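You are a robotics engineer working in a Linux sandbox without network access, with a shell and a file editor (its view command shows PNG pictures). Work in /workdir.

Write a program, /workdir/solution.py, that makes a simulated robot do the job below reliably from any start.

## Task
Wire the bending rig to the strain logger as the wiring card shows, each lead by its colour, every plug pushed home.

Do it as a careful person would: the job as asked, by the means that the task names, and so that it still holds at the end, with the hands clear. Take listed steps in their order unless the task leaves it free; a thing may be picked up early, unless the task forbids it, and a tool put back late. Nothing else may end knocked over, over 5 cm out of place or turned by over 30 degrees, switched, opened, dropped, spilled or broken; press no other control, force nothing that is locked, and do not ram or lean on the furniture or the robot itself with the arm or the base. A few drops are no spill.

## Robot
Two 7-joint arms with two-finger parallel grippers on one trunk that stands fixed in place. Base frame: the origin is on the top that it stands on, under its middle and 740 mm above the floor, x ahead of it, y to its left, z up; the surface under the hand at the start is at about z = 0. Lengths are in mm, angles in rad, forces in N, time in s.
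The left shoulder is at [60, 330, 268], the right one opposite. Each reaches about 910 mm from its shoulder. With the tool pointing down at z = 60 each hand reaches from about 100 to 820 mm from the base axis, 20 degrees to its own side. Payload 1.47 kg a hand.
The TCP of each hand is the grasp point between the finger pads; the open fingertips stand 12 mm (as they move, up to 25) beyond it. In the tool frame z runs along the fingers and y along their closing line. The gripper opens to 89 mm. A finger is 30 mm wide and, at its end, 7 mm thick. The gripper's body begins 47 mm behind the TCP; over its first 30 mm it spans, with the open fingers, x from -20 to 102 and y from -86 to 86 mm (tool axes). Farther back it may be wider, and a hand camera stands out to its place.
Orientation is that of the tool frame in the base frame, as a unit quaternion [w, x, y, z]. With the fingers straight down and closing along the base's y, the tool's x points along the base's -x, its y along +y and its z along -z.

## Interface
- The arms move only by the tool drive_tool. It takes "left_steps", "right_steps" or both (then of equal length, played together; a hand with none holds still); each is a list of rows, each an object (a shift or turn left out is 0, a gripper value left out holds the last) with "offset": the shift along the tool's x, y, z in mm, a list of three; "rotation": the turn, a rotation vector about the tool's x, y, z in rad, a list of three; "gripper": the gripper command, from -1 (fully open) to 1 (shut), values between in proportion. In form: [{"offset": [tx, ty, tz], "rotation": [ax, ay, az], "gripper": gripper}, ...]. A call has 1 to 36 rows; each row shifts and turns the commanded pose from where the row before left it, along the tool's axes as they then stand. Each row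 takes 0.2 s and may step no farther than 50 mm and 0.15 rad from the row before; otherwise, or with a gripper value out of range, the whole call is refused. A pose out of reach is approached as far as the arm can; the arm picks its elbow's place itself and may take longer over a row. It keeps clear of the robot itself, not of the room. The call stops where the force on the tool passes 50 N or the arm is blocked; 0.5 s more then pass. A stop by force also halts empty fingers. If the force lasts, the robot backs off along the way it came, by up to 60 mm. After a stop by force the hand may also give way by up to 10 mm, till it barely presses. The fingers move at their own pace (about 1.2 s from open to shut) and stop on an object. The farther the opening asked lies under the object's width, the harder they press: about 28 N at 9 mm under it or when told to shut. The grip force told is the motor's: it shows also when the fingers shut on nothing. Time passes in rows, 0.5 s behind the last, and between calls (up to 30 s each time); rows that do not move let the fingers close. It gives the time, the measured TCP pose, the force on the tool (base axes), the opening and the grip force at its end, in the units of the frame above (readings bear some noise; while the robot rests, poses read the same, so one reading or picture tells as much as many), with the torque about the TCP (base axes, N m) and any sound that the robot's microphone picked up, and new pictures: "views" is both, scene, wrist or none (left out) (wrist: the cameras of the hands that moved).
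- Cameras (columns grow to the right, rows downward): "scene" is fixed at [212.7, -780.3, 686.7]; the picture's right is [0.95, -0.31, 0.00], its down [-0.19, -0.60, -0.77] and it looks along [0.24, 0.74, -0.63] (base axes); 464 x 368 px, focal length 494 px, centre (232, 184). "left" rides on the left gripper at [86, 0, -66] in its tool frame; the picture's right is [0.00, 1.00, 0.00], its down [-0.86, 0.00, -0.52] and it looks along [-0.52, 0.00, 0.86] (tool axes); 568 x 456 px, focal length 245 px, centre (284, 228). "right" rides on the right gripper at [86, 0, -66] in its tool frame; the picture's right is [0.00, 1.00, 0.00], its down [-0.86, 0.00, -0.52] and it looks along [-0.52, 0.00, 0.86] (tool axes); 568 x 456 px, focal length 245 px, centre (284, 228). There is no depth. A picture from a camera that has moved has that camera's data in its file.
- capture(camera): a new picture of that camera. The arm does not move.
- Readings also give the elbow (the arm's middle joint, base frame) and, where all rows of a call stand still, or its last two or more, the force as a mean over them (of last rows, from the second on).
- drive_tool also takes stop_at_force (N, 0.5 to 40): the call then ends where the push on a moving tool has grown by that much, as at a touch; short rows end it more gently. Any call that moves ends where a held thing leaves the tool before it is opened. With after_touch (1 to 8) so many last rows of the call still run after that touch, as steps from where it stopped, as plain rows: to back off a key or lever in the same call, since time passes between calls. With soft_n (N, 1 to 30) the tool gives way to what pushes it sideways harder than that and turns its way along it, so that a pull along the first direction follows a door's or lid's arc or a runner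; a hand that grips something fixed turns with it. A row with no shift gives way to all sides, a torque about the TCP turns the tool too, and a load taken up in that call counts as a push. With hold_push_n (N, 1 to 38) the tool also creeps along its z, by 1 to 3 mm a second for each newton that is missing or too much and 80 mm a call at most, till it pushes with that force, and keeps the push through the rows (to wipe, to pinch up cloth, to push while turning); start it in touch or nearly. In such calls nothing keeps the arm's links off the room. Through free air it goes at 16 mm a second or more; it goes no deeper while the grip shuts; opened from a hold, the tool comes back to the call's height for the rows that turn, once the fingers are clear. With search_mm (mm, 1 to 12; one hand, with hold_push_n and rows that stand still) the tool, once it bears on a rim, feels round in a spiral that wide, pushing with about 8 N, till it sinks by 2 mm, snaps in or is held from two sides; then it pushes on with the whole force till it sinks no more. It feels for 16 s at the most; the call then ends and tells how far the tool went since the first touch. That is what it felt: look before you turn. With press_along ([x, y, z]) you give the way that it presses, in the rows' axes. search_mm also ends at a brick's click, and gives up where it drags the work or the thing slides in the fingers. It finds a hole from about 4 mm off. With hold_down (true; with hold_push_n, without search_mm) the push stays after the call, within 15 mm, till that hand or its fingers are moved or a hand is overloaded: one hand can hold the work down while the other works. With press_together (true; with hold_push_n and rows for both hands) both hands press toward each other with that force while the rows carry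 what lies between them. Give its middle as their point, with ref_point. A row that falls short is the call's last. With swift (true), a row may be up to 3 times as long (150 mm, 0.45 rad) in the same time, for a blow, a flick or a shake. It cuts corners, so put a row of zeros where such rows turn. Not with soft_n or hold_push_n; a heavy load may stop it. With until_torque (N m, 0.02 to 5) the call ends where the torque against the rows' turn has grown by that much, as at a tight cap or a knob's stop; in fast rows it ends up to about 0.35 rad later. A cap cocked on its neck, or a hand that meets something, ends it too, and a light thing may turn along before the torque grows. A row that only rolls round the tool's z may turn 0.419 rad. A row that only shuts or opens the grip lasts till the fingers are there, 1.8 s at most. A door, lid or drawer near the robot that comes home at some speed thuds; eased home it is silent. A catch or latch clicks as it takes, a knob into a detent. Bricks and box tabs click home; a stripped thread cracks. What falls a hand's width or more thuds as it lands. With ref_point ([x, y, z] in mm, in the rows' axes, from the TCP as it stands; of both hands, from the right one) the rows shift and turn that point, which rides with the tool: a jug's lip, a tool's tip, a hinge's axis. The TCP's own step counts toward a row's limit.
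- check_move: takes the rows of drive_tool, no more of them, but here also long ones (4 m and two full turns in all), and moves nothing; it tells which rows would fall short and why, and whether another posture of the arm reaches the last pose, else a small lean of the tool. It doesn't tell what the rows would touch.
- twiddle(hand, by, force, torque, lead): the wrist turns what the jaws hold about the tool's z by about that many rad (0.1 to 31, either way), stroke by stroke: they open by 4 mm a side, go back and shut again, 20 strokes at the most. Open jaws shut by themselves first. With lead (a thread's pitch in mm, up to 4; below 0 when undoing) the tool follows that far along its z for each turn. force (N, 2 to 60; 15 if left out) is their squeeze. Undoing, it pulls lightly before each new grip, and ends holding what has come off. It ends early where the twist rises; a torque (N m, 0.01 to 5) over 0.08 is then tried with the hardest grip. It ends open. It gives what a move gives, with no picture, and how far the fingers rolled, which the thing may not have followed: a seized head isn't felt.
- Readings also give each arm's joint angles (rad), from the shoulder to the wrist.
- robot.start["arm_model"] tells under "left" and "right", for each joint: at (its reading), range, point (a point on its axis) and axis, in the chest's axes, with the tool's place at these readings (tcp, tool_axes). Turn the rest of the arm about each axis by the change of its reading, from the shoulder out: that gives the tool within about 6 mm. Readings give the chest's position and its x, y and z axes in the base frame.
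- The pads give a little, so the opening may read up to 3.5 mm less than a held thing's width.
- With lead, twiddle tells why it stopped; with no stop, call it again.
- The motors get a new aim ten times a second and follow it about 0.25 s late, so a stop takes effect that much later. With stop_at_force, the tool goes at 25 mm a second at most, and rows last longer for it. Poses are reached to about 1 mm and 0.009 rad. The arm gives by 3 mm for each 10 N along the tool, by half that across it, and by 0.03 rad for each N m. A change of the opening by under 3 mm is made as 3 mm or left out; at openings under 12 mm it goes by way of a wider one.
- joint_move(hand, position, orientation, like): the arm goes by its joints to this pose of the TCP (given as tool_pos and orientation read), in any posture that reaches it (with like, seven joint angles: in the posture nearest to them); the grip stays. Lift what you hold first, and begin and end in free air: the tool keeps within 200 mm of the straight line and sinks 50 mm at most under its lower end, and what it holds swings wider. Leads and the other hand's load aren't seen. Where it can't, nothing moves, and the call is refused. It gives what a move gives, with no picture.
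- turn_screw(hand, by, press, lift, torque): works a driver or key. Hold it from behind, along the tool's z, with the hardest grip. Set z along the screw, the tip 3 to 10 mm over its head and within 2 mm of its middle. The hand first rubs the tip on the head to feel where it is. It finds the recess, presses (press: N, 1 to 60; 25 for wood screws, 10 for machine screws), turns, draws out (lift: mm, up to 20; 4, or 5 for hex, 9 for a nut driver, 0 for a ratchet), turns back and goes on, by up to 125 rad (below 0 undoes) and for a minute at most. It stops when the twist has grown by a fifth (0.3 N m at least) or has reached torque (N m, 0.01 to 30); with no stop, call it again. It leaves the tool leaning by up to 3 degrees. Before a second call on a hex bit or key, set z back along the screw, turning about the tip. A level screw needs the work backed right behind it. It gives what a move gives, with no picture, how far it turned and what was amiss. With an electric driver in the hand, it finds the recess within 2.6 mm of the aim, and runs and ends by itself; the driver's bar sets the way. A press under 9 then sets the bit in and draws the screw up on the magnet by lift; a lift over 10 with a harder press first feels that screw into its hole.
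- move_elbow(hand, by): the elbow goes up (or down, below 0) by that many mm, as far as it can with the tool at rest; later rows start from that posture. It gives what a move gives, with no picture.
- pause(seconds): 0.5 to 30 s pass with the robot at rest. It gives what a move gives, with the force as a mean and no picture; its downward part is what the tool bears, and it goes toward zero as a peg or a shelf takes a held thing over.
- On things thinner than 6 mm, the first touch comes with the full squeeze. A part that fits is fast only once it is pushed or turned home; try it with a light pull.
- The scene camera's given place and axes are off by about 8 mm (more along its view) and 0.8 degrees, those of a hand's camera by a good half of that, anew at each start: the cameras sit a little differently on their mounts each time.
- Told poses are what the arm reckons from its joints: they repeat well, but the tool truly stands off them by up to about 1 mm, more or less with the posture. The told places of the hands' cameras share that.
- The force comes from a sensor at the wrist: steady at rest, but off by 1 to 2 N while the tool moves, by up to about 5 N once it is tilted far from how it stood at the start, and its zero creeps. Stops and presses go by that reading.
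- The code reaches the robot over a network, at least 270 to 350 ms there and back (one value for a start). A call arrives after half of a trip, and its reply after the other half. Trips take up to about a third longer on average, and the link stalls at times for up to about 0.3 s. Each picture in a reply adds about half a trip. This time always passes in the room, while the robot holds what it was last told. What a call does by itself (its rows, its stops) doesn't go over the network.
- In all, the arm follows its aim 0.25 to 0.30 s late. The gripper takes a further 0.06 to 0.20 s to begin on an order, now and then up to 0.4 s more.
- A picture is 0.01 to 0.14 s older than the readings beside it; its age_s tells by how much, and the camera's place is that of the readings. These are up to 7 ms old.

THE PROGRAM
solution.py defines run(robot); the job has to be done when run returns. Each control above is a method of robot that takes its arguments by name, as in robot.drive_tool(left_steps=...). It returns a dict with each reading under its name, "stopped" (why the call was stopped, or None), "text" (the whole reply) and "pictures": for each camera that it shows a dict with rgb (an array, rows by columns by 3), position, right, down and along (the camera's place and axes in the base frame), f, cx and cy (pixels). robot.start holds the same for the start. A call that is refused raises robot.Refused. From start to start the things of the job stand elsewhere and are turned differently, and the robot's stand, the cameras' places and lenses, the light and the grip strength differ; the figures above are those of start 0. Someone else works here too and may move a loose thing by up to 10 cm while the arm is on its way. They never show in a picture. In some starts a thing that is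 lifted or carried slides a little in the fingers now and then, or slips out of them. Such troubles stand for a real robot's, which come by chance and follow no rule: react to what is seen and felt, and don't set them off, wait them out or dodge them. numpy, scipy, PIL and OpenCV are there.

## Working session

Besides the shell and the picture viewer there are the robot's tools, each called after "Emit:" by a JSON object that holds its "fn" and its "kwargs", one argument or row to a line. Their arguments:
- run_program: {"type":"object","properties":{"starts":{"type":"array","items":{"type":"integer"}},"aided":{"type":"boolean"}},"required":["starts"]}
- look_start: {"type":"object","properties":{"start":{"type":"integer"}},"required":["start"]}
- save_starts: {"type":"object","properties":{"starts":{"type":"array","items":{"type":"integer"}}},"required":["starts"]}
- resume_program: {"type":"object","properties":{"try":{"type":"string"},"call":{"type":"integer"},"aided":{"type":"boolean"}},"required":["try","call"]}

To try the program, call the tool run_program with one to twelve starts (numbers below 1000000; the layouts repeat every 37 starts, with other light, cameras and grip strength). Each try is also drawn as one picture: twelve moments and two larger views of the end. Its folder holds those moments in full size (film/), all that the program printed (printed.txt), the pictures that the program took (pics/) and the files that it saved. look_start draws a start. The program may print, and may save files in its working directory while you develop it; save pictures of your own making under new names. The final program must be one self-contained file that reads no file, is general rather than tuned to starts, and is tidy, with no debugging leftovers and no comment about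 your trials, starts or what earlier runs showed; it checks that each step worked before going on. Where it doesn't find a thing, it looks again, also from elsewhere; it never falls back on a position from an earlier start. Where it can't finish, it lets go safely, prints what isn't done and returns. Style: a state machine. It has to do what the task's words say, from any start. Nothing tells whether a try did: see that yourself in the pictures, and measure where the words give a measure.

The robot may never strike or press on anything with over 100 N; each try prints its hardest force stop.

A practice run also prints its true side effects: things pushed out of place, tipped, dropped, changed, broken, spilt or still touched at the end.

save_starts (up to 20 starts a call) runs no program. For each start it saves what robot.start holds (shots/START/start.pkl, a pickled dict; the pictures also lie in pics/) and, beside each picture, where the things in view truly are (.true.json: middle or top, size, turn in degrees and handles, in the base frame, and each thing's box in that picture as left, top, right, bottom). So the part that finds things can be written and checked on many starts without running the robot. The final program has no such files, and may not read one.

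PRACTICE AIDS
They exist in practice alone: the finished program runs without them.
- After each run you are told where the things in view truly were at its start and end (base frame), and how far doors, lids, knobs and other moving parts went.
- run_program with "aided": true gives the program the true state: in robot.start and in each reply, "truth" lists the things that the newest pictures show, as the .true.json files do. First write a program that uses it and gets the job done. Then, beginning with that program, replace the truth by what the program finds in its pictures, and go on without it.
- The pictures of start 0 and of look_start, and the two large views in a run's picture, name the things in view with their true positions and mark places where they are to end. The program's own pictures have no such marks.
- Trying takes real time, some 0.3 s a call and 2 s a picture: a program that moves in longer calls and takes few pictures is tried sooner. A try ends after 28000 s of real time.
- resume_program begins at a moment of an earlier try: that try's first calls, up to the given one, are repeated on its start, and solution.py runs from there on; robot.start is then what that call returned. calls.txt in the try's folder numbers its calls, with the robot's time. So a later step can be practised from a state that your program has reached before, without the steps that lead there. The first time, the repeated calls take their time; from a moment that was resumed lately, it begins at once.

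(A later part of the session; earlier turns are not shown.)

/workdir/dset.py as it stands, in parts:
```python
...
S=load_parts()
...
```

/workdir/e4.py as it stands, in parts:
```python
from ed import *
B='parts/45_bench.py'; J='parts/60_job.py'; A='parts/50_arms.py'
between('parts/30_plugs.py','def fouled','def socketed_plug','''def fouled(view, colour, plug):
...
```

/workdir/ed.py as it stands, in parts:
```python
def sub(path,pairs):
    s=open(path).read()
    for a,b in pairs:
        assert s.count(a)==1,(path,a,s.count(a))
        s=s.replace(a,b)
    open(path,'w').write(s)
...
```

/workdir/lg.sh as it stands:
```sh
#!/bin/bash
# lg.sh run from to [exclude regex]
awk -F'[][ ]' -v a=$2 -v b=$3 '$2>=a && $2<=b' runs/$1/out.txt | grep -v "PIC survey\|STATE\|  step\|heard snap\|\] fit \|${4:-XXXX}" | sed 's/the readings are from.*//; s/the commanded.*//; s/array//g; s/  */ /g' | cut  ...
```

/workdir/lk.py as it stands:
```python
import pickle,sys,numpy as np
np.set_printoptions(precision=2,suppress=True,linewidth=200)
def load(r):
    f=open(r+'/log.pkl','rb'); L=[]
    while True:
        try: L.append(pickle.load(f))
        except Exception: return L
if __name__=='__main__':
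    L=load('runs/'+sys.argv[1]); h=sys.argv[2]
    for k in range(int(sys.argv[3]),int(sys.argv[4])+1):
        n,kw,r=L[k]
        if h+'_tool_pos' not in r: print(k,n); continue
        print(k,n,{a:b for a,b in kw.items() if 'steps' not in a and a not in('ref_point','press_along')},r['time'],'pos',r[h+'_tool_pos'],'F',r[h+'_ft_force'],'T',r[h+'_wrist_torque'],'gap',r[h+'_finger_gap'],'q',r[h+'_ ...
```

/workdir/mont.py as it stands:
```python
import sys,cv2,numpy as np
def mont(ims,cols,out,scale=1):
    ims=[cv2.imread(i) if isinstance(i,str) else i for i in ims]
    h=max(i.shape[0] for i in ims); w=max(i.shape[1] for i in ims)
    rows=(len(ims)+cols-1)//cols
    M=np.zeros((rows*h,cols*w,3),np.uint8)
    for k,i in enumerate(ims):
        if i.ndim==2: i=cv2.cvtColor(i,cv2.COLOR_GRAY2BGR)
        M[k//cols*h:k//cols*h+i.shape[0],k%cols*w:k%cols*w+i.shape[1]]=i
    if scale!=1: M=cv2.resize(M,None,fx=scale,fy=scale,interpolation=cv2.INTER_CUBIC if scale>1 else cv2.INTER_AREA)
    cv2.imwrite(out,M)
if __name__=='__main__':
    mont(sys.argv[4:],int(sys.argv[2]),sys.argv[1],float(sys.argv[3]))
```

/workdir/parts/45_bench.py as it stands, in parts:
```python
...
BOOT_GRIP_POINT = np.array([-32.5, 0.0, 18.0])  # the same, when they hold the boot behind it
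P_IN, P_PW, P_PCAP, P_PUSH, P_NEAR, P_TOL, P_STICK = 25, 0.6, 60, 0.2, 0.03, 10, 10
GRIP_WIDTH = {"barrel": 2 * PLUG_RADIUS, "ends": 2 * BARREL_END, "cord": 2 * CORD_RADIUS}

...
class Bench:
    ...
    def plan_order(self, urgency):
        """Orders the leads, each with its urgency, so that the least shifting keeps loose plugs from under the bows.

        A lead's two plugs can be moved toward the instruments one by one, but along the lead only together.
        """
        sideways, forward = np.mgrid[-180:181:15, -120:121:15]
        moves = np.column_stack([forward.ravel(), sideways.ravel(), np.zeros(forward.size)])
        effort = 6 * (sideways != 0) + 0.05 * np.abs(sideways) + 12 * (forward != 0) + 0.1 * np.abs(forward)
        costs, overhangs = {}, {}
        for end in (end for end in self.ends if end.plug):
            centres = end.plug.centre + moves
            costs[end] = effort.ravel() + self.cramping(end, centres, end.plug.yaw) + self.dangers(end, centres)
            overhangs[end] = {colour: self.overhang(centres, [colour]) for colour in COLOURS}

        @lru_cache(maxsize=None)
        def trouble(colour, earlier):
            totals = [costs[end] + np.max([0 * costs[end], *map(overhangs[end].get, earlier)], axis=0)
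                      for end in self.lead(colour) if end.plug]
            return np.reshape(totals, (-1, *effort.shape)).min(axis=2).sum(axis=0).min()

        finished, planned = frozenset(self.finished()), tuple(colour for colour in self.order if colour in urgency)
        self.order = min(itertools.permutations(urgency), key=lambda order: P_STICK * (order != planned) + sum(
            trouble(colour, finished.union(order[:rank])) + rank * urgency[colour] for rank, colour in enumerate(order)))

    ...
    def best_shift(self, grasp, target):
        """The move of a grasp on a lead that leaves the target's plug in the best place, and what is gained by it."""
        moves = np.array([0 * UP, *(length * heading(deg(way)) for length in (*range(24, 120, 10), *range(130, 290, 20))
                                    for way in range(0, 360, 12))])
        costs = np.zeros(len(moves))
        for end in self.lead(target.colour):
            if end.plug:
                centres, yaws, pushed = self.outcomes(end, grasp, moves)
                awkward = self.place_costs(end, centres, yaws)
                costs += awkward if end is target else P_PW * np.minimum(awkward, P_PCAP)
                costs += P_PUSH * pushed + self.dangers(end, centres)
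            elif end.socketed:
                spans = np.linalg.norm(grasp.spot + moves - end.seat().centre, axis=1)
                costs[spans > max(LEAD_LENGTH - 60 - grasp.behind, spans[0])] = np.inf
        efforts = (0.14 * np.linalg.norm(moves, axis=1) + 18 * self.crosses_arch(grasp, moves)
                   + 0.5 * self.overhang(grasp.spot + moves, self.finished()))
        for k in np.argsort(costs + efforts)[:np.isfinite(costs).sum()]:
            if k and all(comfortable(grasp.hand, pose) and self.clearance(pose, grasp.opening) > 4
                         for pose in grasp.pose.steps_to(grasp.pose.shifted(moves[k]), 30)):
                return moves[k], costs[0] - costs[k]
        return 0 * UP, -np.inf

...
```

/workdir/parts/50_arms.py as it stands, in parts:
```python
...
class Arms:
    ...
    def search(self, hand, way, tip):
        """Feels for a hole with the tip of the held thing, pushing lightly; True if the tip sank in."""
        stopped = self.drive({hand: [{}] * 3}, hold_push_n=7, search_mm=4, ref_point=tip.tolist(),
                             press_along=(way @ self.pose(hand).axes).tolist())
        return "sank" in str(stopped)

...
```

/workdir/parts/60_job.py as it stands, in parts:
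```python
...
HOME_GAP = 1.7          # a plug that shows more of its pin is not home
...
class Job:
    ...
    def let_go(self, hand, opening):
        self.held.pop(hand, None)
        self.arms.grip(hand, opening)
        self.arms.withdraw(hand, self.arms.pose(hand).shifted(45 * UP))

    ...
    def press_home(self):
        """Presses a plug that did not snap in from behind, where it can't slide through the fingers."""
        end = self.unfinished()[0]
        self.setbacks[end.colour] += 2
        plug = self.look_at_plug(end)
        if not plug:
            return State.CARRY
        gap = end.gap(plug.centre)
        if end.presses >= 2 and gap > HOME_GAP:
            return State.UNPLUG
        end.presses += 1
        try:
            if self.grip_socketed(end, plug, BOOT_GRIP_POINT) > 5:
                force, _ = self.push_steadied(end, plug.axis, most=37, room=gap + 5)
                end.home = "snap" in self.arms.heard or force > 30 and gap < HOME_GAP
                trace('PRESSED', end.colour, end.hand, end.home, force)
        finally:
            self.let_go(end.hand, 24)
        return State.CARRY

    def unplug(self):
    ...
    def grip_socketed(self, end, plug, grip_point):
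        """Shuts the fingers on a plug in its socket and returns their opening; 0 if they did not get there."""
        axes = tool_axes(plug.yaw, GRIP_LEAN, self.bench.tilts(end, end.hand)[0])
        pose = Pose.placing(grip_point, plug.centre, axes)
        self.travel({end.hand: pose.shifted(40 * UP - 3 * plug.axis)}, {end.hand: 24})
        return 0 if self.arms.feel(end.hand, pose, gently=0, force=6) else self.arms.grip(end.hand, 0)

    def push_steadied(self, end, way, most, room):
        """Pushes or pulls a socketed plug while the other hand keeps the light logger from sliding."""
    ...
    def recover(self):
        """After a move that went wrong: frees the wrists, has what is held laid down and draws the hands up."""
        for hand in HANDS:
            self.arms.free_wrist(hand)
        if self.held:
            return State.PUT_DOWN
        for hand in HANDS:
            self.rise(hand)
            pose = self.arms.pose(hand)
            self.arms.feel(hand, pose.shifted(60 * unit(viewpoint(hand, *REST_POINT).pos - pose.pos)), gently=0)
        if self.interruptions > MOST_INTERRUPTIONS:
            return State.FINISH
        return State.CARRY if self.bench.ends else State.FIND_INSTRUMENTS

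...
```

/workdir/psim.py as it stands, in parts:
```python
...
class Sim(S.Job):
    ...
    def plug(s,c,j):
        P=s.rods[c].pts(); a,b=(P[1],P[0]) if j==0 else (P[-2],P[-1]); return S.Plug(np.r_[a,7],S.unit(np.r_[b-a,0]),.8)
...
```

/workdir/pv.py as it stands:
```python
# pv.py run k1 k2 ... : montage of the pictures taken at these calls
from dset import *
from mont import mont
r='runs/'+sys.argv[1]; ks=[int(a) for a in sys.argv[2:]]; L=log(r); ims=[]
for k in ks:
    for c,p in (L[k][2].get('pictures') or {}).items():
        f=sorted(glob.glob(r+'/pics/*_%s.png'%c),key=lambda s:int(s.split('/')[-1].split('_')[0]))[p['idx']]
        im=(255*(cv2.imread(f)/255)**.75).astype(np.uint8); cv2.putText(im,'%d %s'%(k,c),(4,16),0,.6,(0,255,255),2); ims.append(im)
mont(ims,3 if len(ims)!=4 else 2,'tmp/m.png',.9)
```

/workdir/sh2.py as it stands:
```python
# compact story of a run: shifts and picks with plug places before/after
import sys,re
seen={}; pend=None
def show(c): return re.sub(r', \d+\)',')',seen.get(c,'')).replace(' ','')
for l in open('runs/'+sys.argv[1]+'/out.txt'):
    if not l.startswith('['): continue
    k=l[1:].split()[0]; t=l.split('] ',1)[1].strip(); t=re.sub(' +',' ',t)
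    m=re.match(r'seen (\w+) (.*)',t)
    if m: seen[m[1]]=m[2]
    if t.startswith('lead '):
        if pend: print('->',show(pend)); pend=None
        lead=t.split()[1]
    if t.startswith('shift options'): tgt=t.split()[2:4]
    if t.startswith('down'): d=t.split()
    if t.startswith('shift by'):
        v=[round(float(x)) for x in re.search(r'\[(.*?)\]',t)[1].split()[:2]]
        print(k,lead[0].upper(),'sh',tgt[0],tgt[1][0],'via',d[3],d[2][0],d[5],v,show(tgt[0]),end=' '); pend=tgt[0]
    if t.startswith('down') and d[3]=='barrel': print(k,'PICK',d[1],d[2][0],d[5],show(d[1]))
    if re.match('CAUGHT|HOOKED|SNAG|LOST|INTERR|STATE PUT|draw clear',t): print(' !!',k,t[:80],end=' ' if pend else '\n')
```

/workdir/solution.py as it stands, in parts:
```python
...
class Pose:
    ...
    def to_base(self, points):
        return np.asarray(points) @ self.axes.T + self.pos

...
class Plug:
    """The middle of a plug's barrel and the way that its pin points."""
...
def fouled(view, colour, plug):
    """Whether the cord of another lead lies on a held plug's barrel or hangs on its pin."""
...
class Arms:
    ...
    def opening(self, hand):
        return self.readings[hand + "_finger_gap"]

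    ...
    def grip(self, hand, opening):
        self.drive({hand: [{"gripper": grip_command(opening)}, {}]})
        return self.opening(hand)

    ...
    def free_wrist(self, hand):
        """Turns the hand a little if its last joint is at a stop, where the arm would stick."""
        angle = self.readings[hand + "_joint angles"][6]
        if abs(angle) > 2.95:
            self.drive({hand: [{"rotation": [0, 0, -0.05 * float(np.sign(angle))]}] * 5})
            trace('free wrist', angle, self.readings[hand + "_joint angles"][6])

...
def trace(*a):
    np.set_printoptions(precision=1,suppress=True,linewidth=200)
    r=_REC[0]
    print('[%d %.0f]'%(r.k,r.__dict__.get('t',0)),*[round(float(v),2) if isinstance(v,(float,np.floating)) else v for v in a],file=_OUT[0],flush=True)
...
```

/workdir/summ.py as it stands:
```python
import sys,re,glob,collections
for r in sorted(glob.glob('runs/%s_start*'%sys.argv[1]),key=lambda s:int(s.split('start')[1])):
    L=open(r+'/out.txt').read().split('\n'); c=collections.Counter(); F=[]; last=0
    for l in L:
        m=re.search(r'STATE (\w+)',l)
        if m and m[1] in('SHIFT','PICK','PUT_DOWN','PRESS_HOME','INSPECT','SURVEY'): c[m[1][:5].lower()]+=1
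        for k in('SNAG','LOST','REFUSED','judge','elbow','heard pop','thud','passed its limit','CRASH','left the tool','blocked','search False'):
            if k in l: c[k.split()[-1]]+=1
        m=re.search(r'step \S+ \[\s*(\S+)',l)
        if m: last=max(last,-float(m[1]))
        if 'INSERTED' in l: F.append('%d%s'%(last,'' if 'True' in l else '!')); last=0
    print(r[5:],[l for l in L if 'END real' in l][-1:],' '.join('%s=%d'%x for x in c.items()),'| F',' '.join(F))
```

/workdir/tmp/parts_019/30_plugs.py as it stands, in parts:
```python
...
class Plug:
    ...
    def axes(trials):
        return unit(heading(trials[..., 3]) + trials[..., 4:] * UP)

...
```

```bash
cd /workdir && python3 - <<'E'
from ed import *
J='parts/60_job.py'
sub(J,[('''        try:
            if self.grip_socketed(end, plug, BOOT_GRIP_POINT) > 5:
                force, _ = self.push_steadied(end, plug.axis, most=37, room=gap + 5)
                end.home = "snap" in self.arms.heard or force > 30 and gap < HOME_GAP
                trace('PRESSED', end.colour, end.hand, end.home, force)
        finally:
            self.let_go(end.hand, 24)
''','''        if self.grip_socketed(end, plug, BOOT_GRIP_POINT) > 5:
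            force, _ = self.push_steadied(end, plug.axis, most=37, room=gap + 5)
            end.home = "snap" in self.arms.heard or force > 30 and gap < HOME_GAP
            trace('PRESSED', end.colour, end.hand, end.home, force)
        self.let_go(end.hand, 24)
'''),('''            self.arms.free_wrist(hand)
''','''            if hand not in self.held:
                self.arms.grip(hand, max(self.arms.opening(hand), 24))
            self.arms.free_wrist(hand)
''')])
sub('parts/45_bench.py',[('P_IN, P_PW, P_PCAP, P_PUSH, P_NEAR, P_TOL, P_STICK = 25, 0.6, 60, 0.2, 0.03, 10, 10\n',''),('P_IN *','25 *'),('P_PW *','0.6 *'),('P_PCAP)','60)'),('P_PUSH *','0.2 *'),('> P_TOL','> 10'),('P_STICK *','10 *')])
sub(J,[('P_NEAR','0.03')])
E
./build.sh; python3 lint.py solution.py; python3 - <<'E'
from dset import *
H=pickle.load(open('tmp/held2.pkl','rb'))
for name,col,v,c,a in H:
    v.rgb=v.rgb.astype(np.float32)
    if S.fouled(v,col,S.Plug(v.tool.to_base(c),v.tool.axes@a)): print(name,col)
    v.__dict__.clear()
print(len(H))
E
cp solution.py tmp/sol_027.py; rm -rf tmp/parts_027; cp -r parts tmp/parts_027; python3 psim.py 2 | head -1; df -h /workdir | tail -1
```

```text
undefined {}
unused []
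unknown attr set()
020_start3:362 green
026_start5:557 white
347
{'shift': 15, 'ends': 15, 'late': 4, 'cross': np.int64(3), 'costly': np.int64(1)}
/dev/vda        252G  4.1G   78G   6% /
```

Emit:
{"fn": "run_program", "kwargs": {
  "starts": [5,13,23,17,18,19,20,21,22,24],
  "aided": true
}}

```text
start 5: the program ran to its end; ended at 1015 s after 545 calls; force stops 0; side effects: none; picture: runs/027_start5/film.png
truly, at the start (base frame, mm): green lead middle [334.0, -13.0, 4.0]; green plug middle [336.0, 252.0, 7.0], turned -170.0 degrees; green plug middle [333.0, -278.0, 7.0], turned 2.0 degrees; red lead middle [200.0, -48.0, 3.0]; red plug middle [182.0, -312.0, 7.0], turned -5.0 degrees; yellow lead middle [329.0, -119.0, 3.0]; yellow plug middle [400.0, 136.0, 7.0], turned 164.0 degrees; yellow plug middle [260.0, -375.0, 7.0], turned -14.0 degrees; blue lead middle [297.0, -20.0, 4.0]; blue plug middle [296.0, 245.0, 7.0], turned 0.0 degrees; blue plug middle [296.0, -285.0, 7.0], turned -178.0 degrees; white lead middle [382.0, -90.0, 4.0]; white plug middle [352.0, 173.0, 7.0], turned -175.0 degrees; white plug middle [414.0, -354.0, 7.0], turned 6.0 degrees; orange lead middle [315.0, 85.0, 3.0]; orange plug middle [356.0, 347.0, 7.0], turned -7.0 degrees
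truly, at the end (base frame, mm): green lead middle [335.0, 68.0, 21.0]; green plug middle [435.0, 260.0, 40.0], turned 91.0 degrees; green plug middle [441.0, -90.0, 40.0], turned 89.0 degrees; red lead middle [312.0, 86.0, 19.0]; red plug middle [435.0, 216.0, 40.0], turned 90.0 degrees; red plug middle [441.0, -46.0, 40.0], turned 87.0 degrees; yellow lead middle [332.0, 1.0, 16.0]; yellow plug middle [435.0, 172.0, 40.0], turned 71.0 degrees; yellow plug middle [438.0, -178.0, 40.0], turned -95.0 degrees; blue lead middle [322.0, 4.0, 21.0]; blue plug middle [436.0, 128.0, 40.0], turned -90.0 degrees; blue plug middle [439.0, -134.0, 40.0], turned -91.0 degrees; white lead middle [332.0, -94.0, 15.0]; white plug middle [436.0, 84.0, 40.0], turned -88.0 degrees; white plug middle [436.0, -266.0, 40.0], turned -94.0 degrees; orange lead middle [331.0, -54.0, 17.0]

start 13: the program ran to its end; ended at 2605 s after 1301 calls; force stops 0; side effects: none; picture: runs/027_start13/film.png
truly, at the start (base frame, mm): green lead middle [237.0, -133.0, 3.0]; green plug middle [243.0, 132.0, 7.0], turned -1.0 degrees; green plug middle [232.0, -398.0, 7.0], turned -2.0 degrees; red lead middle [148.0, 38.0, 5.0]; red plug middle [224.0, 292.0, 7.0], turned -17.0 degrees; yellow lead middle [318.0, -154.0, 3.0]; yellow plug middle [301.0, 111.0, 7.0], turned -176.0 degrees; yellow plug middle [337.0, -418.0, 7.0], turned 4.0 degrees; blue lead middle [217.0, -47.0, 3.0]; blue plug middle [220.0, 217.0, 7.0], turned -3.0 degrees; blue plug middle [213.0, -312.0, 7.0], turned 179.0 degrees; white lead middle [272.0, -22.0, 3.0]; white plug middle [283.0, 243.0, 7.0], turned 178.0 degrees; white plug middle [260.0, -286.0, 7.0], turned 178.0 degrees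; orange lead middle [168.0, -107.0, 5.0]; orange plug middle [166.0, 158.0, 7.0], turned 0.0 degrees
truly, at the end (base frame, mm): green lead middle [236.0, 26.0, 22.0]; green plug middle [319.0, 224.0, 40.0], turned -88.0 degrees; green plug middle [347.0, -140.0, 40.0], turned -91.0 degrees; red lead middle [168.0, 107.0, 3.0]; red plug middle [235.0, 344.0, 7.0], turned -43.0 degrees; red plug middle [106.0, -136.0, 7.0], turned 142.0 degrees; yellow lead middle [238.0, -39.0, 17.0]; yellow plug middle [324.0, 136.0, 40.0], turned 91.0 degrees; yellow plug middle [346.0, -228.0, 40.0], turned 90.0 degrees; blue lead middle [124.0, -144.0, 7.0]; blue plug middle [163.0, 48.0, 7.0], turned 132.0 degrees; blue plug middle [187.0, -384.0, 7.0], turned 14.0 degrees; white lead middle [235.0, -137.0, 15.0]; white plug middle [327.0, 48.0, 40.0], turned 89.0 degrees; white plug middle [345.0, -316.0, 40.0], turned 90.0 degrees; orange lead middle [171.0, -131.0, 11.0]
CRASH ^^
  File "solution.py", line 1157, in call
    reply = getattr(self.robot, control)(**arguments)
  File "solution.py", line 1988, in f
    if s.__dict__.get('t',0)>2600: raise SystemError('dev time cap')
                                   ^^^^^^^^^^^^^^^^^^^^^^^^^^^^^^^^^
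SystemError: dev time cap

start 23: the program ran to its end; ended at 1251 s after 665 calls; force stops 1, the hardest at 65 N; side effects: none; picture: runs/027_start23/film.png
truly, at the start (base frame, mm): green lead middle [246.0, -144.0, 3.0]; green plug middle [284.0, 117.0, 7.0], turned -180.0 degrees; green plug middle [206.0, -406.0, 7.0], turned -9.0 degrees; red lead middle [222.0, 47.0, 3.0]; red plug middle [191.0, -216.0, 7.0], turned -8.0 degrees; yellow lead middle [327.0, -28.0, 4.0]; yellow plug middle [280.0, 232.0, 7.0], turned 9.0 degrees; yellow plug middle [359.0, -290.0, 7.0], turned -171.0 degrees; blue lead middle [263.0, -171.0, 4.0]; blue plug middle [237.0, 91.0, 7.0], turned 4.0 degrees; blue plug middle [259.0, -434.0, 7.0], turned -180.0 degrees; white lead middle [310.0, -69.0, 3.0]; white plug middle [330.0, 189.0, 7.0], turned -167.0 degrees; white plug middle [285.0, -330.0, 7.0], turned -3.0 degrees; orange lead middle [189.0, -38.0, 3.0]; orange plug middle [221.0, 225.0, 7.0], turned -13.0 degrees
truly, at the end (base frame, mm): green lead middle [279.0, 18.0, 18.0]; green plug middle [368.0, 210.0, 40.0], turned -45.0 degrees; green plug middle [396.0, -144.0, 40.0], turned -92.0 degrees; red lead middle [259.0, 24.0, 18.0]; red plug middle [370.0, 166.0, 40.0], turned 93.0 degrees; red plug middle [396.0, -100.0, 40.0], turned 91.0 degrees; yellow lead middle [280.0, -54.0, 16.0]; yellow plug middle [374.0, 122.0, 40.0], turned -71.0 degrees; yellow plug middle [395.0, -232.0, 40.0], turned 95.0 degrees; blue lead middle [272.0, -78.0, 16.0]; blue plug middle [377.0, 78.0, 40.0], turned 90.0 degrees; blue plug middle [395.0, -188.0, 40.0], turned 92.0 degrees; white lead middle [282.0, -136.0, 17.0]; white plug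 middle [381.0, 34.0, 40.0], turned 86.0 degrees; white plug middle [393.0, -320.0, 40.0], turned 92.0 degrees; orange lead middle [262.0, -148.0, 18.0]

start 17: the program ran to its end; ended at 1047 s after 538 calls; force stops 0; side effects: none; picture: runs/027_start17/film.png
truly, at the start (base frame, mm): green lead middle [400.0, -118.0, 3.0]; green plug middle [431.0, 144.0, 7.0], turned -8.0 degrees; green plug middle [362.0, -377.0, 7.0], turned -179.0 degrees; red lead middle [260.0, -117.0, 3.0]; red plug middle [209.0, 134.0, 7.0], turned -2.0 degrees; red plug middle [315.0, -365.0, 7.0], turned 168.0 degrees; yellow lead middle [400.0, 20.0, 4.0]; yellow plug middle [403.0, 285.0, 7.0], turned 180.0 degrees; yellow plug middle [416.0, -244.0, 7.0], turned 6.0 degrees; blue lead middle [359.0, -140.0, 4.0]; blue plug middle [305.0, 115.0, 7.0], turned 176.0 degrees; blue plug middle [433.0, -394.0, 7.0], turned 12.0 degrees; white lead middle [351.0, -22.0, 4.0]; white plug middle [356.0, 242.0, 7.0], turned 178.0 degrees; white plug middle [350.0, -287.0, 7.0], turned 4.0 degrees; orange lead middle [283.0, 15.0, 4.0]
truly, at the end (base frame, mm): green lead middle [373.0, 70.0, 20.0]; green plug middle [484.0, 266.0, 40.0], turned 88.0 degrees; green plug middle [436.0, -94.0, 40.0], turned 93.0 degrees; red lead middle [337.0, 91.0, 17.0]; red plug middle [481.0, 223.0, 40.0], turned 86.0 degrees; red plug middle [434.0, -51.0, 40.0], turned 80.0 degrees; yellow lead middle [364.0, 10.0, 14.0]; yellow plug middle [479.0, 179.0, 40.0], turned -90.0 degrees; yellow plug middle [440.0, -182.0, 40.0], turned -89.0 degrees; blue lead middle [347.0, 20.0, 16.0]; blue plug middle [476.0, 135.0, 40.0], turned 86.0 degrees; blue plug middle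 [438.0, -138.0, 40.0], turned 91.0 degrees; white lead middle [366.0, -76.0, 16.0]; white plug middle [475.0, 91.0, 40.0], turned 85.0 degrees; white plug middle [444.0, -270.0, 40.0], turned 94.0 degrees; orange lead middle [334.0, -84.0, 18.0]

start 18: the program ran to its end; ended at 1314 s after 675 calls; force stops 0; side effects: none; picture: runs/027_start18/film.png
truly, at the start (base frame, mm): green lead middle [356.0, -184.0, 7.0]; green plug middle [339.0, 80.0, 7.0], turned -1.0 degrees; green plug middle [390.0, -446.0, 7.0], turned -175.0 degrees; red lead middle [253.0, 34.0, 3.0]; red plug middle [283.0, 297.0, 7.0], turned -6.0 degrees; red plug middle [226.0, -229.0, 7.0], turned 177.0 degrees; yellow lead middle [376.0, -141.0, 6.0]; yellow plug middle [391.0, 123.0, 7.0], turned 0.0 degrees; yellow plug middle [343.0, -404.0, 7.0], turned 180.0 degrees; blue lead middle [255.0, -60.0, 4.0]; blue plug middle [206.0, 199.0, 7.0], turned 5.0 degrees; blue plug middle [306.0, -320.0, 7.0], turned -168.0 degrees; white lead middle [420.0, -12.0, 3.0]; white plug middle [418.0, 252.0, 7.0], turned -5.0 degrees; white plug middle [441.0, -275.0, 7.0], turned -176.0 degrees; orange lead middle [211.0, -180.0, 3.0]
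truly, at the end (base frame, mm): green lead middle [344.0, 18.0, 19.0]; green plug middle [437.0, 206.0, 40.0], turned -86.0 degrees; green plug middle [463.0, -149.0, 40.0], turned -94.0 degrees; red lead middle [326.0, 25.0, 19.0]; red plug middle [438.0, 162.0, 40.0], turned -85.0 degrees; red plug middle [464.0, -105.0, 40.0], turned 98.0 degrees; yellow lead middle [348.0, -52.0, 20.0]; yellow plug middle [440.0, 118.0, 40.0], turned -123.0 degrees; yellow plug middle [459.0, -237.0, 40.0], turned 52.0 degrees; blue lead middle [326.0, -59.0, 17.0]; blue plug middle [442.0, 74.0, 40.0], turned -87.0 degrees; blue plug middle [461.0, -193.0, 40.0], turned -94.0 degrees; white lead middle [342.0, -148.0, 17.0]; white plug middle [442.0, 30.0, 40.0], turned -88.0 degrees; white plug middle [456.0, -325.0, 40.0], turned -93.0 degrees; orange lead middle [325.0, -149.0, 19.0]

start 19: the program ran to its end; ended at 1243 s after 655 calls; force stops 0; side effects: none; picture: runs/027_start19/film.png
truly, at the start (base frame, mm): green lead middle [412.0, -68.0, 3.0]; green plug middle [441.0, 195.0, 7.0], turned -6.0 degrees; green plug middle [376.0, -330.0, 7.0], turned 175.0 degrees; red lead middle [169.0, -17.0, 3.0]; red plug middle [142.0, 247.0, 7.0], turned 6.0 degrees; red plug middle [196.0, -281.0, 7.0], turned 5.0 degrees; yellow lead middle [404.0, 57.0, 5.0]; yellow plug middle [410.0, 318.0, 7.0], turned -15.0 degrees; yellow plug middle [403.0, -207.0, 7.0], turned -177.0 degrees; blue lead middle [231.0, -43.0, 3.0]; blue plug middle [202.0, 221.0, 7.0], turned 6.0 degrees; blue plug middle [257.0, -307.0, 7.0], turned -174.0 degrees; white lead middle [403.0, 129.0, 3.0]; white plug middle [456.0, 388.0, 7.0], turned 173.0 degrees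; white plug middle [363.0, -131.0, 7.0], turned -9.0 degrees; orange lead middle [270.0, 55.0, 3.0]
truly, at the end (base frame, mm): green lead middle [355.0, 119.0, 14.0]; green plug middle [456.0, 307.0, 40.0], turned 92.0 degrees; green plug middle [441.0, -52.0, 40.0], turned 88.0 degrees; red lead middle [328.0, 129.0, 20.0]; red plug middle [459.0, 263.0, 40.0], turned 93.0 degrees; red plug middle [446.0, -8.0, 40.0], turned 85.0 degrees; yellow lead middle [353.0, 26.0, 24.0]; yellow plug middle [461.0, 219.0, 40.0], turned -90.0 degrees; yellow plug middle [434.0, -139.0, 40.0], turned -82.0 degrees; blue lead middle [325.0, 47.0, 19.0]; blue plug middle [461.0, 175.0, 40.0], turned 76.0 degrees; blue plug middle [439.0, -95.0, 40.0], turned -128.0 degrees; white lead middle [352.0, -30.0, 20.0]; white plug middle [464.0, 131.0, 40.0], turned 92.0 degrees; white plug middle [427.0, -227.0, 40.0], turned 84.0 degrees; orange lead middle [323.0, -41.0, 17.0]

start 20: the program ran to its end; ended at 1044 s after 528 calls; force stops 0; side effects: none; picture: runs/027_start20/film.png
truly, at the start (base frame, mm): green lead middle [357.0, -87.0, 3.0]; green plug middle [331.0, 175.0, 7.0], turned 3.0 degrees; green plug middle [371.0, -350.0, 7.0], turned 175.0 degrees; red lead middle [161.0, -50.0, 3.0]; red plug middle [173.0, 215.0, 7.0], turned -3.0 degrees; red plug middle [151.0, -315.0, 7.0], turned -3.0 degrees; yellow lead middle [397.0, 27.0, 3.0]; yellow plug middle [398.0, 292.0, 7.0], turned -180.0 degrees; yellow plug middle [398.0, -238.0, 7.0], turned 0.0 degrees; blue lead middle [314.0, -102.0, 3.0]; blue plug middle [295.0, 162.0, 7.0], turned 4.0 degrees; blue plug middle [331.0, -367.0, 7.0], turned -175.0 degrees; white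 lead middle [366.0, 7.0, 6.0]; white plug middle [360.0, 270.0, 7.0], turned 8.0 degrees; white plug middle [333.0, -254.0, 7.0], turned 178.0 degrees; orange lead middle [257.0, 27.0, 3.0]
truly, at the end (base frame, mm): green lead middle [339.0, 81.0, 20.0]; green plug middle [431.0, 268.0, 40.0], turned 92.0 degrees; green plug middle [458.0, -99.0, 40.0], turned 90.0 degrees; red lead middle [325.0, 82.0, 20.0]; red plug middle [435.0, 224.0, 40.0], turned 96.0 degrees; red plug middle [464.0, -56.0, 40.0], turned 80.0 degrees; yellow lead middle [341.0, -13.0, 17.0]; yellow plug middle [438.0, 180.0, 40.0], turned 72.0 degrees; yellow plug middle [444.0, -186.0, 40.0], turned 88.0 degrees; blue lead middle [323.0, -3.0, 16.0]; blue plug middle [443.0, 136.0, 40.0], turned 78.0 degrees; blue plug middle [451.0, -143.0, 40.0], turned 88.0 degrees; white lead middle [338.0, -86.0, 19.0]; white plug middle [447.0, 92.0, 40.0], turned -87.0 degrees; white plug middle [432.0, -274.0, 40.0], turned -97.0 degrees; orange lead middle [318.0, -84.0, 18.0]

start 21: the program ran to its end; ended at 897 s after 491 calls; force stops 0; side effects: none; picture: runs/027_start21/film.png
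truly, at the start (base frame, mm): green lead middle [332.0, -112.0, 3.0]; green plug middle [332.0, 153.0, 7.0], turned 0.0 degrees; green plug middle [332.0, -377.0, 7.0], turned -1.0 degrees; red lead middle [185.0, -64.0, 3.0]; red plug middle [168.0, 201.0, 7.0], turned 4.0 degrees; red plug middle [203.0, -328.0, 7.0], turned 3.0 degrees; yellow lead middle [399.0, -100.0, 3.0]; yellow plug middle [400.0, 165.0, 7.0], turned -180.0 degrees; yellow plug middle [400.0, -365.0, 7.0], turned 0.0 degrees; blue lead middle [246.0, -217.0, 4.0]; blue plug middle [202.0, 44.0, 7.0], turned 7.0 degrees; blue plug middle [281.0, -479.0, 7.0], turned -171.0 degrees; white lead middle [366.0, -92.0, 3.0]; white plug middle [366.0, 173.0, 7.0], turned -180.0 degrees; white plug middle [366.0, -357.0, 7.0], turned -180.0 degrees; orange lead middle [240.0, -202.0, 3.0]
truly, at the end (base frame, mm): green lead middle [327.0, -19.0, 19.0]; green plug middle [413.0, 175.0, 40.0], turned 56.0 degrees; green plug middle [448.0, -173.0, 40.0], turned 91.0 degrees; red lead middle [307.0, -8.0, 19.0]; red plug middle [416.0, 131.0, 40.0], turned -72.0 degrees; red plug middle [451.0, -129.0, 40.0], turned -93.0 degrees; yellow lead middle [326.0, -89.0, 15.0]; yellow plug middle [419.0, 87.0, 40.0], turned 93.0 degrees; yellow plug middle [444.0, -261.0, 40.0], turned 89.0 degrees; blue lead middle [310.0, -105.0, 18.0]; blue plug middle [422.0, 43.0, 40.0], turned 93.0 degrees; blue plug middle [446.0, -217.0, 40.0], turned 90.0 degrees; white lead middle [325.0, -175.0, 16.0]; white plug middle [425.0, -1.0, 40.0], turned 93.0 degrees; white plug middle [440.0, -348.0, 40.0], turned 89.0 degrees; orange lead middle [331.0, -137.0, 22.0]

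start 22: the program ran to its end; ended at 1852 s after 912 calls; force stops 0; side effects: none; picture: runs/027_start22/film.png
truly, at the start (base frame, mm): green lead middle [336.0, 20.0, 3.0]; green plug middle [336.0, 285.0, 7.0], turned 0.0 degrees; green plug middle [335.0, -245.0, 7.0], turned -1.0 degrees; red lead middle [287.0, 128.0, 3.0]; red plug middle [349.0, 386.0, 7.0], turned 167.0 degrees; red plug middle [244.0, -132.0, 7.0], turned -5.0 degrees; yellow lead middle [399.0, 0.0, 3.0]; yellow plug middle [400.0, 265.0, 7.0], turned -180.0 degrees; yellow plug middle [400.0, -265.0, 7.0], turned 0.0 degrees; blue lead middle [304.0, -71.0, 3.0]; blue plug middle [309.0, 194.0, 7.0], turned -2.0 degrees; blue plug middle [297.0, -336.0, 7.0], turned 179.0 degrees; white lead middle [367.0, 8.0, 3.0]; white plug middle [366.0, 273.0, 7.0], turned -180.0 degrees; white plug middle [366.0, -257.0, 7.0], turned -180.0 degrees; orange lead middle [206.0, -19.0, 3.0]
truly, at the end (base frame, mm): green lead middle [322.0, 75.0, 17.0]; green plug middle [413.0, 273.0, 40.0], turned 88.0 degrees; green plug middle [427.0, -92.0, 40.0], turned 102.0 degrees; red lead middle [298.0, 88.0, 18.0]; red plug middle [416.0, 229.0, 40.0], turned 90.0 degrees; red plug middle [428.0, -48.0, 40.0], turned 103.0 degrees; yellow lead middle [323.0, 1.0, 13.0]; yellow plug middle [418.0, 185.0, 40.0], turned 75.0 degrees; yellow plug middle [426.0, -180.0, 40.0], turned -121.0 degrees; blue lead middle [306.0, 10.0, 15.0]; blue plug middle [420.0, 141.0, 40.0], turned 89.0 degrees; blue plug middle [427.0, -136.0, 40.0], turned 98.0 degrees; white lead middle [321.0, -70.0, 16.0]; white plug middle [377.0, 141.0, 9.0], turned 135.0 degrees; white plug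 middle [425.0, -267.0, 40.0], turned -94.0 degrees; orange lead middle [299.0, -85.0, 19.0]
Not done: the white lead is not home in socket 5 of the rig.

start 24: the program ran to its end; ended at 1174 s after 613 calls; force stops 0; side effects: none; picture: runs/027_start24/film.png
truly, at the start (base frame, mm): green lead middle [367.0, -86.0, 4.0]; green plug middle [326.0, 165.0, 7.0], turned -146.0 degrees; green plug middle [340.0, -348.0, 7.0], turned -9.0 degrees; red lead middle [208.0, -82.0, 3.0]; red plug middle [184.0, 182.0, 7.0], turned 5.0 degrees; red plug middle [233.0, -345.0, 7.0], turned 4.0 degrees; yellow lead middle [423.0, -8.0, 3.0]; yellow plug middle [415.0, 256.0, 7.0], turned -1.0 degrees; yellow plug middle [435.0, -273.0, 7.0], turned 2.0 degrees; blue lead middle [314.0, 42.0, 3.0]; blue plug middle [314.0, 308.0, 7.0], turned 0.0 degrees; blue plug middle [312.0, -222.0, 7.0], turned 180.0 degrees; white lead middle [354.0, 20.0, 3.0]; white plug middle [363.0, 285.0, 7.0], turned -2.0 degrees; white plug middle [338.0, -244.0, 7.0], turned 174.0 degrees; orange lead middle [236.0, 29.0, 3.0]
truly, at the end (base frame, mm): green lead middle [365.0, 57.0, 21.0]; green plug middle [461.0, 256.0, 40.0], turned 92.0 degrees; green plug middle [462.0, -99.0, 40.0], turned 92.0 degrees; red lead middle [336.0, 75.0, 19.0]; red plug middle [462.0, 213.0, 40.0], turned 95.0 degrees; red plug middle [460.0, -55.0, 40.0], turned 87.0 degrees; yellow lead middle [360.0, -9.0, 15.0]; yellow plug middle [465.0, 169.0, 40.0], turned -84.0 degrees; yellow plug middle [461.0, -187.0, 40.0], turned -93.0 degrees; blue lead middle [350.0, -14.0, 17.0]; blue plug middle [466.0, 125.0, 40.0], turned -82.0 degrees; blue plug middle [461.0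, -143.0, 40.0], turned -94.0 degrees; white lead middle [368.0, -79.0, 20.0]; white plug middle [468.0, 81.0, 40.0], turned 88.0 degrees; white plug middle [462.0, -275.0, 40.0], turned 92.0 degrees; orange lead middle [340.0, -98.0, 18.0]
```

```bash
cd /workdir; cmp solution.py tmp/sol_027.py && echo same
python3 summ.py 027 | cut -c1-230; python3 sh2.py 027_start22 | cut -c1-150
```

```text
same
027_start5 ['[545 1014] END real 1459 cpu 41'] surve=13 pick=6 shift=6 press=1 elbow=2 inspe=1 | F 19 17 25! 8 20 15 8 12 9 16 11 8
027_start13 ['[1302 2605] END real 3547 cpu 170'] surve=59 shift=51 elbow=10 pick=4 tool=1 press=2 CRASH=1 | F 15 21 10 12 9 22! 24!
027_start17 ['[538 1047] END real 1600 cpu 35'] surve=11 shift=4 pick=6 press=3 inspe=1 | F 13 19 21! 19! 17 12 19 11 21 16 19! 12
027_start18 ['[675 1314] END real 1899 cpu 43'] surve=13 shift=6 pick=6 press=7 elbow=2 False=1 inspe=1 | F 19! 17 23! 25! 33 16 10 11 16! 19 21! 25!
027_start19 ['[655 1243] END real 1864 cpu 58'] surve=17 shift=10 pick=6 press=1 elbow=4 inspe=1 | F 17 11 18 13 18 22! 22 12 16 13 19 14
027_start20 ['[528 1044] END real 1435 cpu 42'] surve=13 shift=6 pick=6 elbow=2 inspe=1 | F 10 17 11 11 15 7 21 12 7 12 17 12
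027_start21 ['[491 897] END real 1244 cpu 34'] surve=11 shift=4 pick=6 inspe=1 | F 18 9 13 19 14 12 14 24 12 15 19 15
027_start22 ['[912 1852] END real 2663 cpu 97'] surve=35 shift=27 pick=7 False=1 press=1 judge=1 inspe=1 | F 18 19 16 10 12 13 19! 24 13 11 14 15
027_start23 ['[665 1251] END real 1847 cpu 57'] surve=18 shift=11 pick=6 limit=1 False=1 press=1 elbow=2 inspe=1 | F 8 18 23! 15 19 17 15 13 10 9 13 12
027_start24 ['[613 1174] END real 1708 cpu 47'] surve=15 shift=8 pick=6 press=3 elbow=2 inspe=1 | F 15 13 10 7 0 22! 25! 25! 16 20 15 11
69 B sh blue l via cord l 2.14 [-54, 0] [(309,192,87),(297,-334,-91)] -> [(252,192,91),(299,-330,-92)]
87 PICK blue r 0.0 [(252,192,91),(299,-330,-92)]
93 PICK blue l 0.0 [(252,192,91),(299,-330,-92)]
149 Y sh yellow l via ends l 1.14 [-104, 46] [(401,262,90),(400,-263,-90)] -> [(294,307,92),(397,-206,-83)]
171 Y sh yellow r via ends r 1.36 [-102, -22] [(294,307,92),(397,-206,-83)] -> [(301,293,102),(297,-230,-86)]
189 PICK yellow l 0.83 [(301,293,102),(297,-230,-86)]
195 PICK yellow r 0.0 [(301,293,102),(297,-230,-86)]
249 G sh green l via ends r 1.0 [-50, -55] [(338,280,100),(337,-242,-98)] -> [(343,225,89),(288,-298,-97)]
273 G sh white l via ends l 1.0 [-86, 38] [(367,272,91),(366,-256,-90)] -> [(282,309,93),(367,-209,-87)]
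291 PICK green l 0.0 [(341,226,88),(286,-298,-97)]
297 PICK green r 0.0 [(341,226,88),(286,-298,-97)]
365 W sh white r via cord r 2.42 [-150, 0] [(287,311,94),(372,-206,-88)] -> [(294,272,102),(336,-59,8)]
389 W sh white l via ends l 1.06 [-24, 0] [(294,272,102),(336,-59,8)] -> [(272,272,109),(338,-57,8)]
407 PICK white r 2.2 [(272,272,109),(338,-57,8)]
427 W sh white r via ends r 3.44 [-57, -99] [(272,272,109),(340,-58,11)] -> [(276,268,104),(281,-163,-7)]
445 PICK white l 0.09 [(276,268,104),(281,-163,-7)]
451 PICK white r 0.0 [(276,268,104),(281,-163,-7)]
604 R sh red r via ends r 1.02 [23, -25] [(345,379,75),(238,-128,-85)] -> [(339,361,73),(261,-155,-85)]
778 PICK red l 0.0 [(339,361,72),(261,-155,-85)]
784 PICK red r 0.0 [(339,361,72),(261,-155,-85)]
838 O sh orange l via ends l 1.37 [76, 85] [(189,244,93),(221,-281,-86)] -> [(266,328,90),(218,-194,-88)]
856 PICK orange l 0.0 [(266,328,90),(218,-194,-88)]
862 PICK orange r 0.0 [(266,328,90),(218,-194,-88)]
```

```bash
cd /workdir && W=190 ./lg.sh 027_start22 358 366 'seen [^w]'; echo; W=190 ./lg.sh 027_start22 456 560 'seen [^w]' | head -60
```

```text
[359 658] shift options white right [('ends', 'r', 'r', 3.9, 61.5), ('cord', 'r', 'r', 2.4, 61.5), ('ends', 'l', 'l', 1.0, 7.8)]
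[362 672] down white right cord cost 2.42 touched True off [0.7 0.7 0.4] [1.2 0.4 0.9]
[364 675] gap 3.0 [1. 0.7 0.2] 26.4
[365 676] shift by [-150. 0. 0.] from [342.4 -51.9 26.4] lift 55.0

[458 879] tilt white left 0.0 [ 0. -5. 5.]
[459 879] tilt white right 5.0 [ 5. 10. 15.]
[464 895] feel [13.3 0.2 0.6] [-0.3 -0.1 0.7]
[465 913] search False gap 10.48 astray 5.57 [-3.9 -1.3 -2.3]
[468 917] nudge [ 0.6 -6.5 -1.7]
[476 929] INSERTED white left False [-3. -1.4 2.2]
[483 942] feel [ 4.8 -0.4 0.2] [0.9 0.3 0.6]
[492 956] INSERTED white right True [-1.3 -2. -8. ]
[496 962] PIC press white left None
[500 966] judge white left 2 []
[506 975] seen white [(390, 143, 2, 64)]
[506 975] lead white wro
[507 975] choose white left ('left', 26, 4.09) 42.96
[508 975] shift options white left [('cord', 'l', 'l', 7.5, 145.8)]
[511 987] down white left cord cost 7.47 touched True off [0.6 0.1 4.5] [1. 0.4 3.3]
[520 1007] seen white [(392, 140, 6, 69)]
[520 1007] lead white wro
[521 1007] choose white left ('left', 23, 4.48) 41.29
[522 1007] shift options white left [('cord', 'l', 'l', 8.8, 152.8)]
[525 1019] down white left cord cost 8.82 touched True off [ 0.8 -0.5 7.8] [0.9 0. 2.3]
[534 1039] seen white [(386, 140, 16, 73)]
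[534 1039] lead white wro
[535 1039] choose white left ('left', 26, 4.26) 47.59
[536 1039] shift options white left [('cord', 'l', 'l', 8.9, 111.5)]
[540 1055] down white left cord cost 8.88 touched True off [ 0.4 -1.5 4.2] [ 0.7 -0.1 2.5]
[549 1076] seen white [(385, 140, 12, 74)]
[549 1076] lead white wro
[550 1076] choose white left ('left', 26, 3.52) 48.12
[551 1076] shift options white left [('cord', 'l', 'l', 20.1, 130.8)]
[554 1088] down white left cord cost 20.13 touched True off [ 1.2 -0.4 7.2] [0.9 0. 2.5]
```

```bash
cd /workdir && awk -F'[][ ]' '$2>=460 && $2<=476' runs/027_start22/out.txt | cut -c1-170; cat > t_feel.py <<'E'
import glob,re,sys,numpy as np
G=[]
for f in sorted(sum([glob.glob('runs/%s_*/out.txt'%a) for a in sys.argv[1:]],[])):
    L=open(f).read().split('\n')
    for i,l in enumerate(L):
        if '] feel' in l:
            g=float(re.search(r'feel \[\s*(\S+)',l)[1]); G.append(g)
            if g>9.5:
                h=L[i-2]; print(f[5:-8],l.split()[0],h.split()[4:6],re.sub(' +',' ',h[h.index('seen'):]),g,'|',' '.join(L[i+1].split()[2:8]))
print(np.histogram(G,np.arange(0,17))[0],len(G))
E
python3 t_feel.py 027; python3 pv.py 027_start22 461 496 502
```

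```text
[460 889] STATE INSERT
[461 889] PIC held white left track True [ 0.3 -0.7  0. ] hold [-6.2  0.  23. ] seen [-6.1 -0.2 23.8] -5.76 0.51 gap 14.1 TRUE [-7.3 -0.3 23.5] 90
[461 889] fit white False -5.15
[464 895] feel [13.3  0.2  0.6] [-0.3 -0.1  0.7]
[465 913] search False gap 10.48 astray 5.57 [-3.9 -1.3 -2.3]
[468 917] nudge [ 0.6 -6.5 -1.7]
[469 918]   step 0.1 [-10.2   0.2   1.9]
[470 920]   step 0.4 [-12.5   0.6   1.8]
[471 921]   step 0.59 [-15.3  -0.3   1.1]
[472 923]   step 2.28 [-19.7   0.7   5.4]
[473 924]   step 5.96 [-18.4   0.9   8.7]
[474 926]   step 9.76 [-17.7   1.4  11.4]
[475 927]   step 14.77 [-12.4   0.3   9.1]
[476 929] INSERTED white left False [-3.  -1.4  2.2]
027_start13 [206 ['yellow', 'left'] seen [-7.1 -0.4 23.7] 4.15 0.59 gap 13.7 TRUE [-7.3 0.8 24.2] 90 11.8 | search True gap 4.74 astray 0.16
027_start13 [220 ['yellow', 'right'] seen [-6.4 0.7 21.4] 3.74 0.6 gap 13.7 TRUE [-6. -0.4 21.4] 90 10.3 | search True gap 5.32 astray 0.33
027_start13 [669 ['green', 'right'] seen [-6.4 0.7 22.2] 3.21 0.54 gap 13.7 TRUE [-6.2 -0.2 21.4] 90 10.5 | search True gap 2.58 astray 1.04
027_start17 [143 ['yellow', 'right'] seen [-7.6 0.3 20.5] 3.83 0.6 gap 13.7 TRUE [-8.1 0.2 20.6] 90 11.7 | search True gap 3.62 astray 0.42
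027_start17 [183 ['white', 'right'] seen [-1.5 0.5 20.2] 2.02 0.53 gap 13.7 TRUE [-2.3 0.1 19.5] 93 9.6 | search True gap 5.05 astray 0.5
027_start17 [199 ['white', 'left'] seen [-6.2 0.4 21.3] 4.77 0.56 gap 13.7 TRUE [-6.2 -0.6 21.3] 90 9.7 | search True gap 5.36 astray 0.58
027_start17 [329 ['blue', 'right'] seen [-7.1 0.6 20.3] 4.32 0.56 gap 13.7 TRUE [-7. 1.4 20.4] 90 10.0 | search True gap 3.72 astray 0.1
027_start17 [442 ['orange', 'right'] seen [-6.9 0.6 20.6] 4.41 0.56 gap 13.7  9.8 | search True gap 5.26 astray 0.31
027_start17 [482 ['red', 'right'] seen [-6.4 0.4 20.2] 4.13 0.54 gap 14.0 TRUE [-6.3 0.2 19.9] 90 9.6 | search True gap 5.79 astray 0.73
027_start18 [268 ['yellow', 'right'] seen [-6. -0.5 21.1] 3.63 0.6 gap 13.9 TRUE [-5.8 0.6 20.2] 90 10.5 | search True gap 5.22 astray 0.79
027_start18 [370 ['green', 'right'] seen [-6. -0.7 20.8] 4.53 0.52 gap 13.7 TRUE [-6.4 0. 20.8] 90 9.9 | search False gap 5.06 astray 1.14
027_start18 [517 ['red', 'left'] seen [-7.1 0.1 20.1] 3.64 0.52 gap 13.9 TRUE [-7.1 -0.1 19.6] 90 12.3 | search True gap 4.21 astray 1.24
027_start18 [594 ['orange', 'left'] seen [-7.3 0.2 20.5] 3.3 0.56 gap 13.9  13.1 | search True gap 6.1 astray 0.51
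027_start19 [127 ['green', 'right'] seen [-7.3 -0.1 21.1] 2.89 0.53 gap 13.6 TRUE [-7.8 -0.2 20.9] 90 11.9 | search True gap 4.48 astray 0.2
027_start19 [356 ['yellow', 'left'] seen [-7.2 -0.6 21.5] 3.75 0.54 gap 14.0 TRUE [-7.8 -0.7 21.3] 90 10.6 | search True gap 5.36 astray 0.52
027_start20 [492 ['red', 'left'] seen [-6.8 0.6 20. ] 4.95 0.52 gap 14.1 TRUE [-7.9 -0.1 20.5] 90 10.1 | search True gap 4.83 astray 0.68
027_start21 [375 ['blue', 'right'] seen [-7.7 -0.1 21.1] 2.73 0.56 gap 14.0 TRUE [-7.5 -0.6 20.5] 90 11.4 | search True gap 4.0 astray 0.2
027_start22 [464 ['white', 'left'] seen [-6.1 -0.2 23.8] -5.76 0.51 gap 14.1 TRUE [-7.3 -0.3 23.5] 90 13.3 | search False gap 10.48 astray 5.57
027_start23 [139 ['blue', 'left'] seen [-6.1 -0.3 21. ] 4.33 0.56 gap 13.9 TRUE [-6.6 0.5 20.8] 90 9.8 | search True gap 4.87 astray 1.0
027_start23 [249 ['green', 'right'] seen [-5.5 -0.1 21. ] 3.75 0.56 gap 13.9 TRUE [-6.1 -0.1 21. ] 90 9.7 | STOP stopped in row 3 (right
027_start23 [446 ['white', 'right'] seen [-6.7 -0. 21.4] 4.22 0.58 gap 13.9 TRUE [-7.3 -0.3 21.2] 90 11.7 | search True gap 3.86 astray 0.5
027_start24 [257 ['white', 'left'] seen [-6.5 0.5 20.6] 3.11 0.56 gap 13.9 TRUE [-6.3 -0.3 20.7] 90 12.2 | heard snap
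027_start24 [265 ['white', 'right'] seen [-5.4 -0.1 20.7] 4.85 0.58 gap 13.9 TRUE [-5.7 0.6 20.7] 90 10.1 | search True gap 5.39 astray 0.47
027_start24 [371 ['green', 'right'] seen [-6.3 0. 21.8] 3.45 0.49 gap 13.5 TRUE [-6. 1.1 21.4] 90 10.3 | search True gap 4.75 astray 1.01
027_start24 [386 ['green', 'left'] seen [-7.2 0.1 19.5] 1.44 0.53 gap 13.5 TRUE [-7.1 -0.6 20.4] 90 11.6 | search True gap 4.48 astray 1.95
027_start24 [493 ['orange', 'left'] seen [-8.5 0. 20.5] 3.67 0.51 gap 13.9  10.6 | search True gap 5.71 astray 0.35
027_start5 [188 ['white', 'left'] seen [-7. 0.1 20.9] 3.28 0.51 gap 13.7 TRUE [-7.8 -0.5 20.9] 90 9.8 | search True gap 5.32 astray 0.08
[ 0  0  0  3 14 16  6  7 24 26  9  6  2  2  0  0] 115
```

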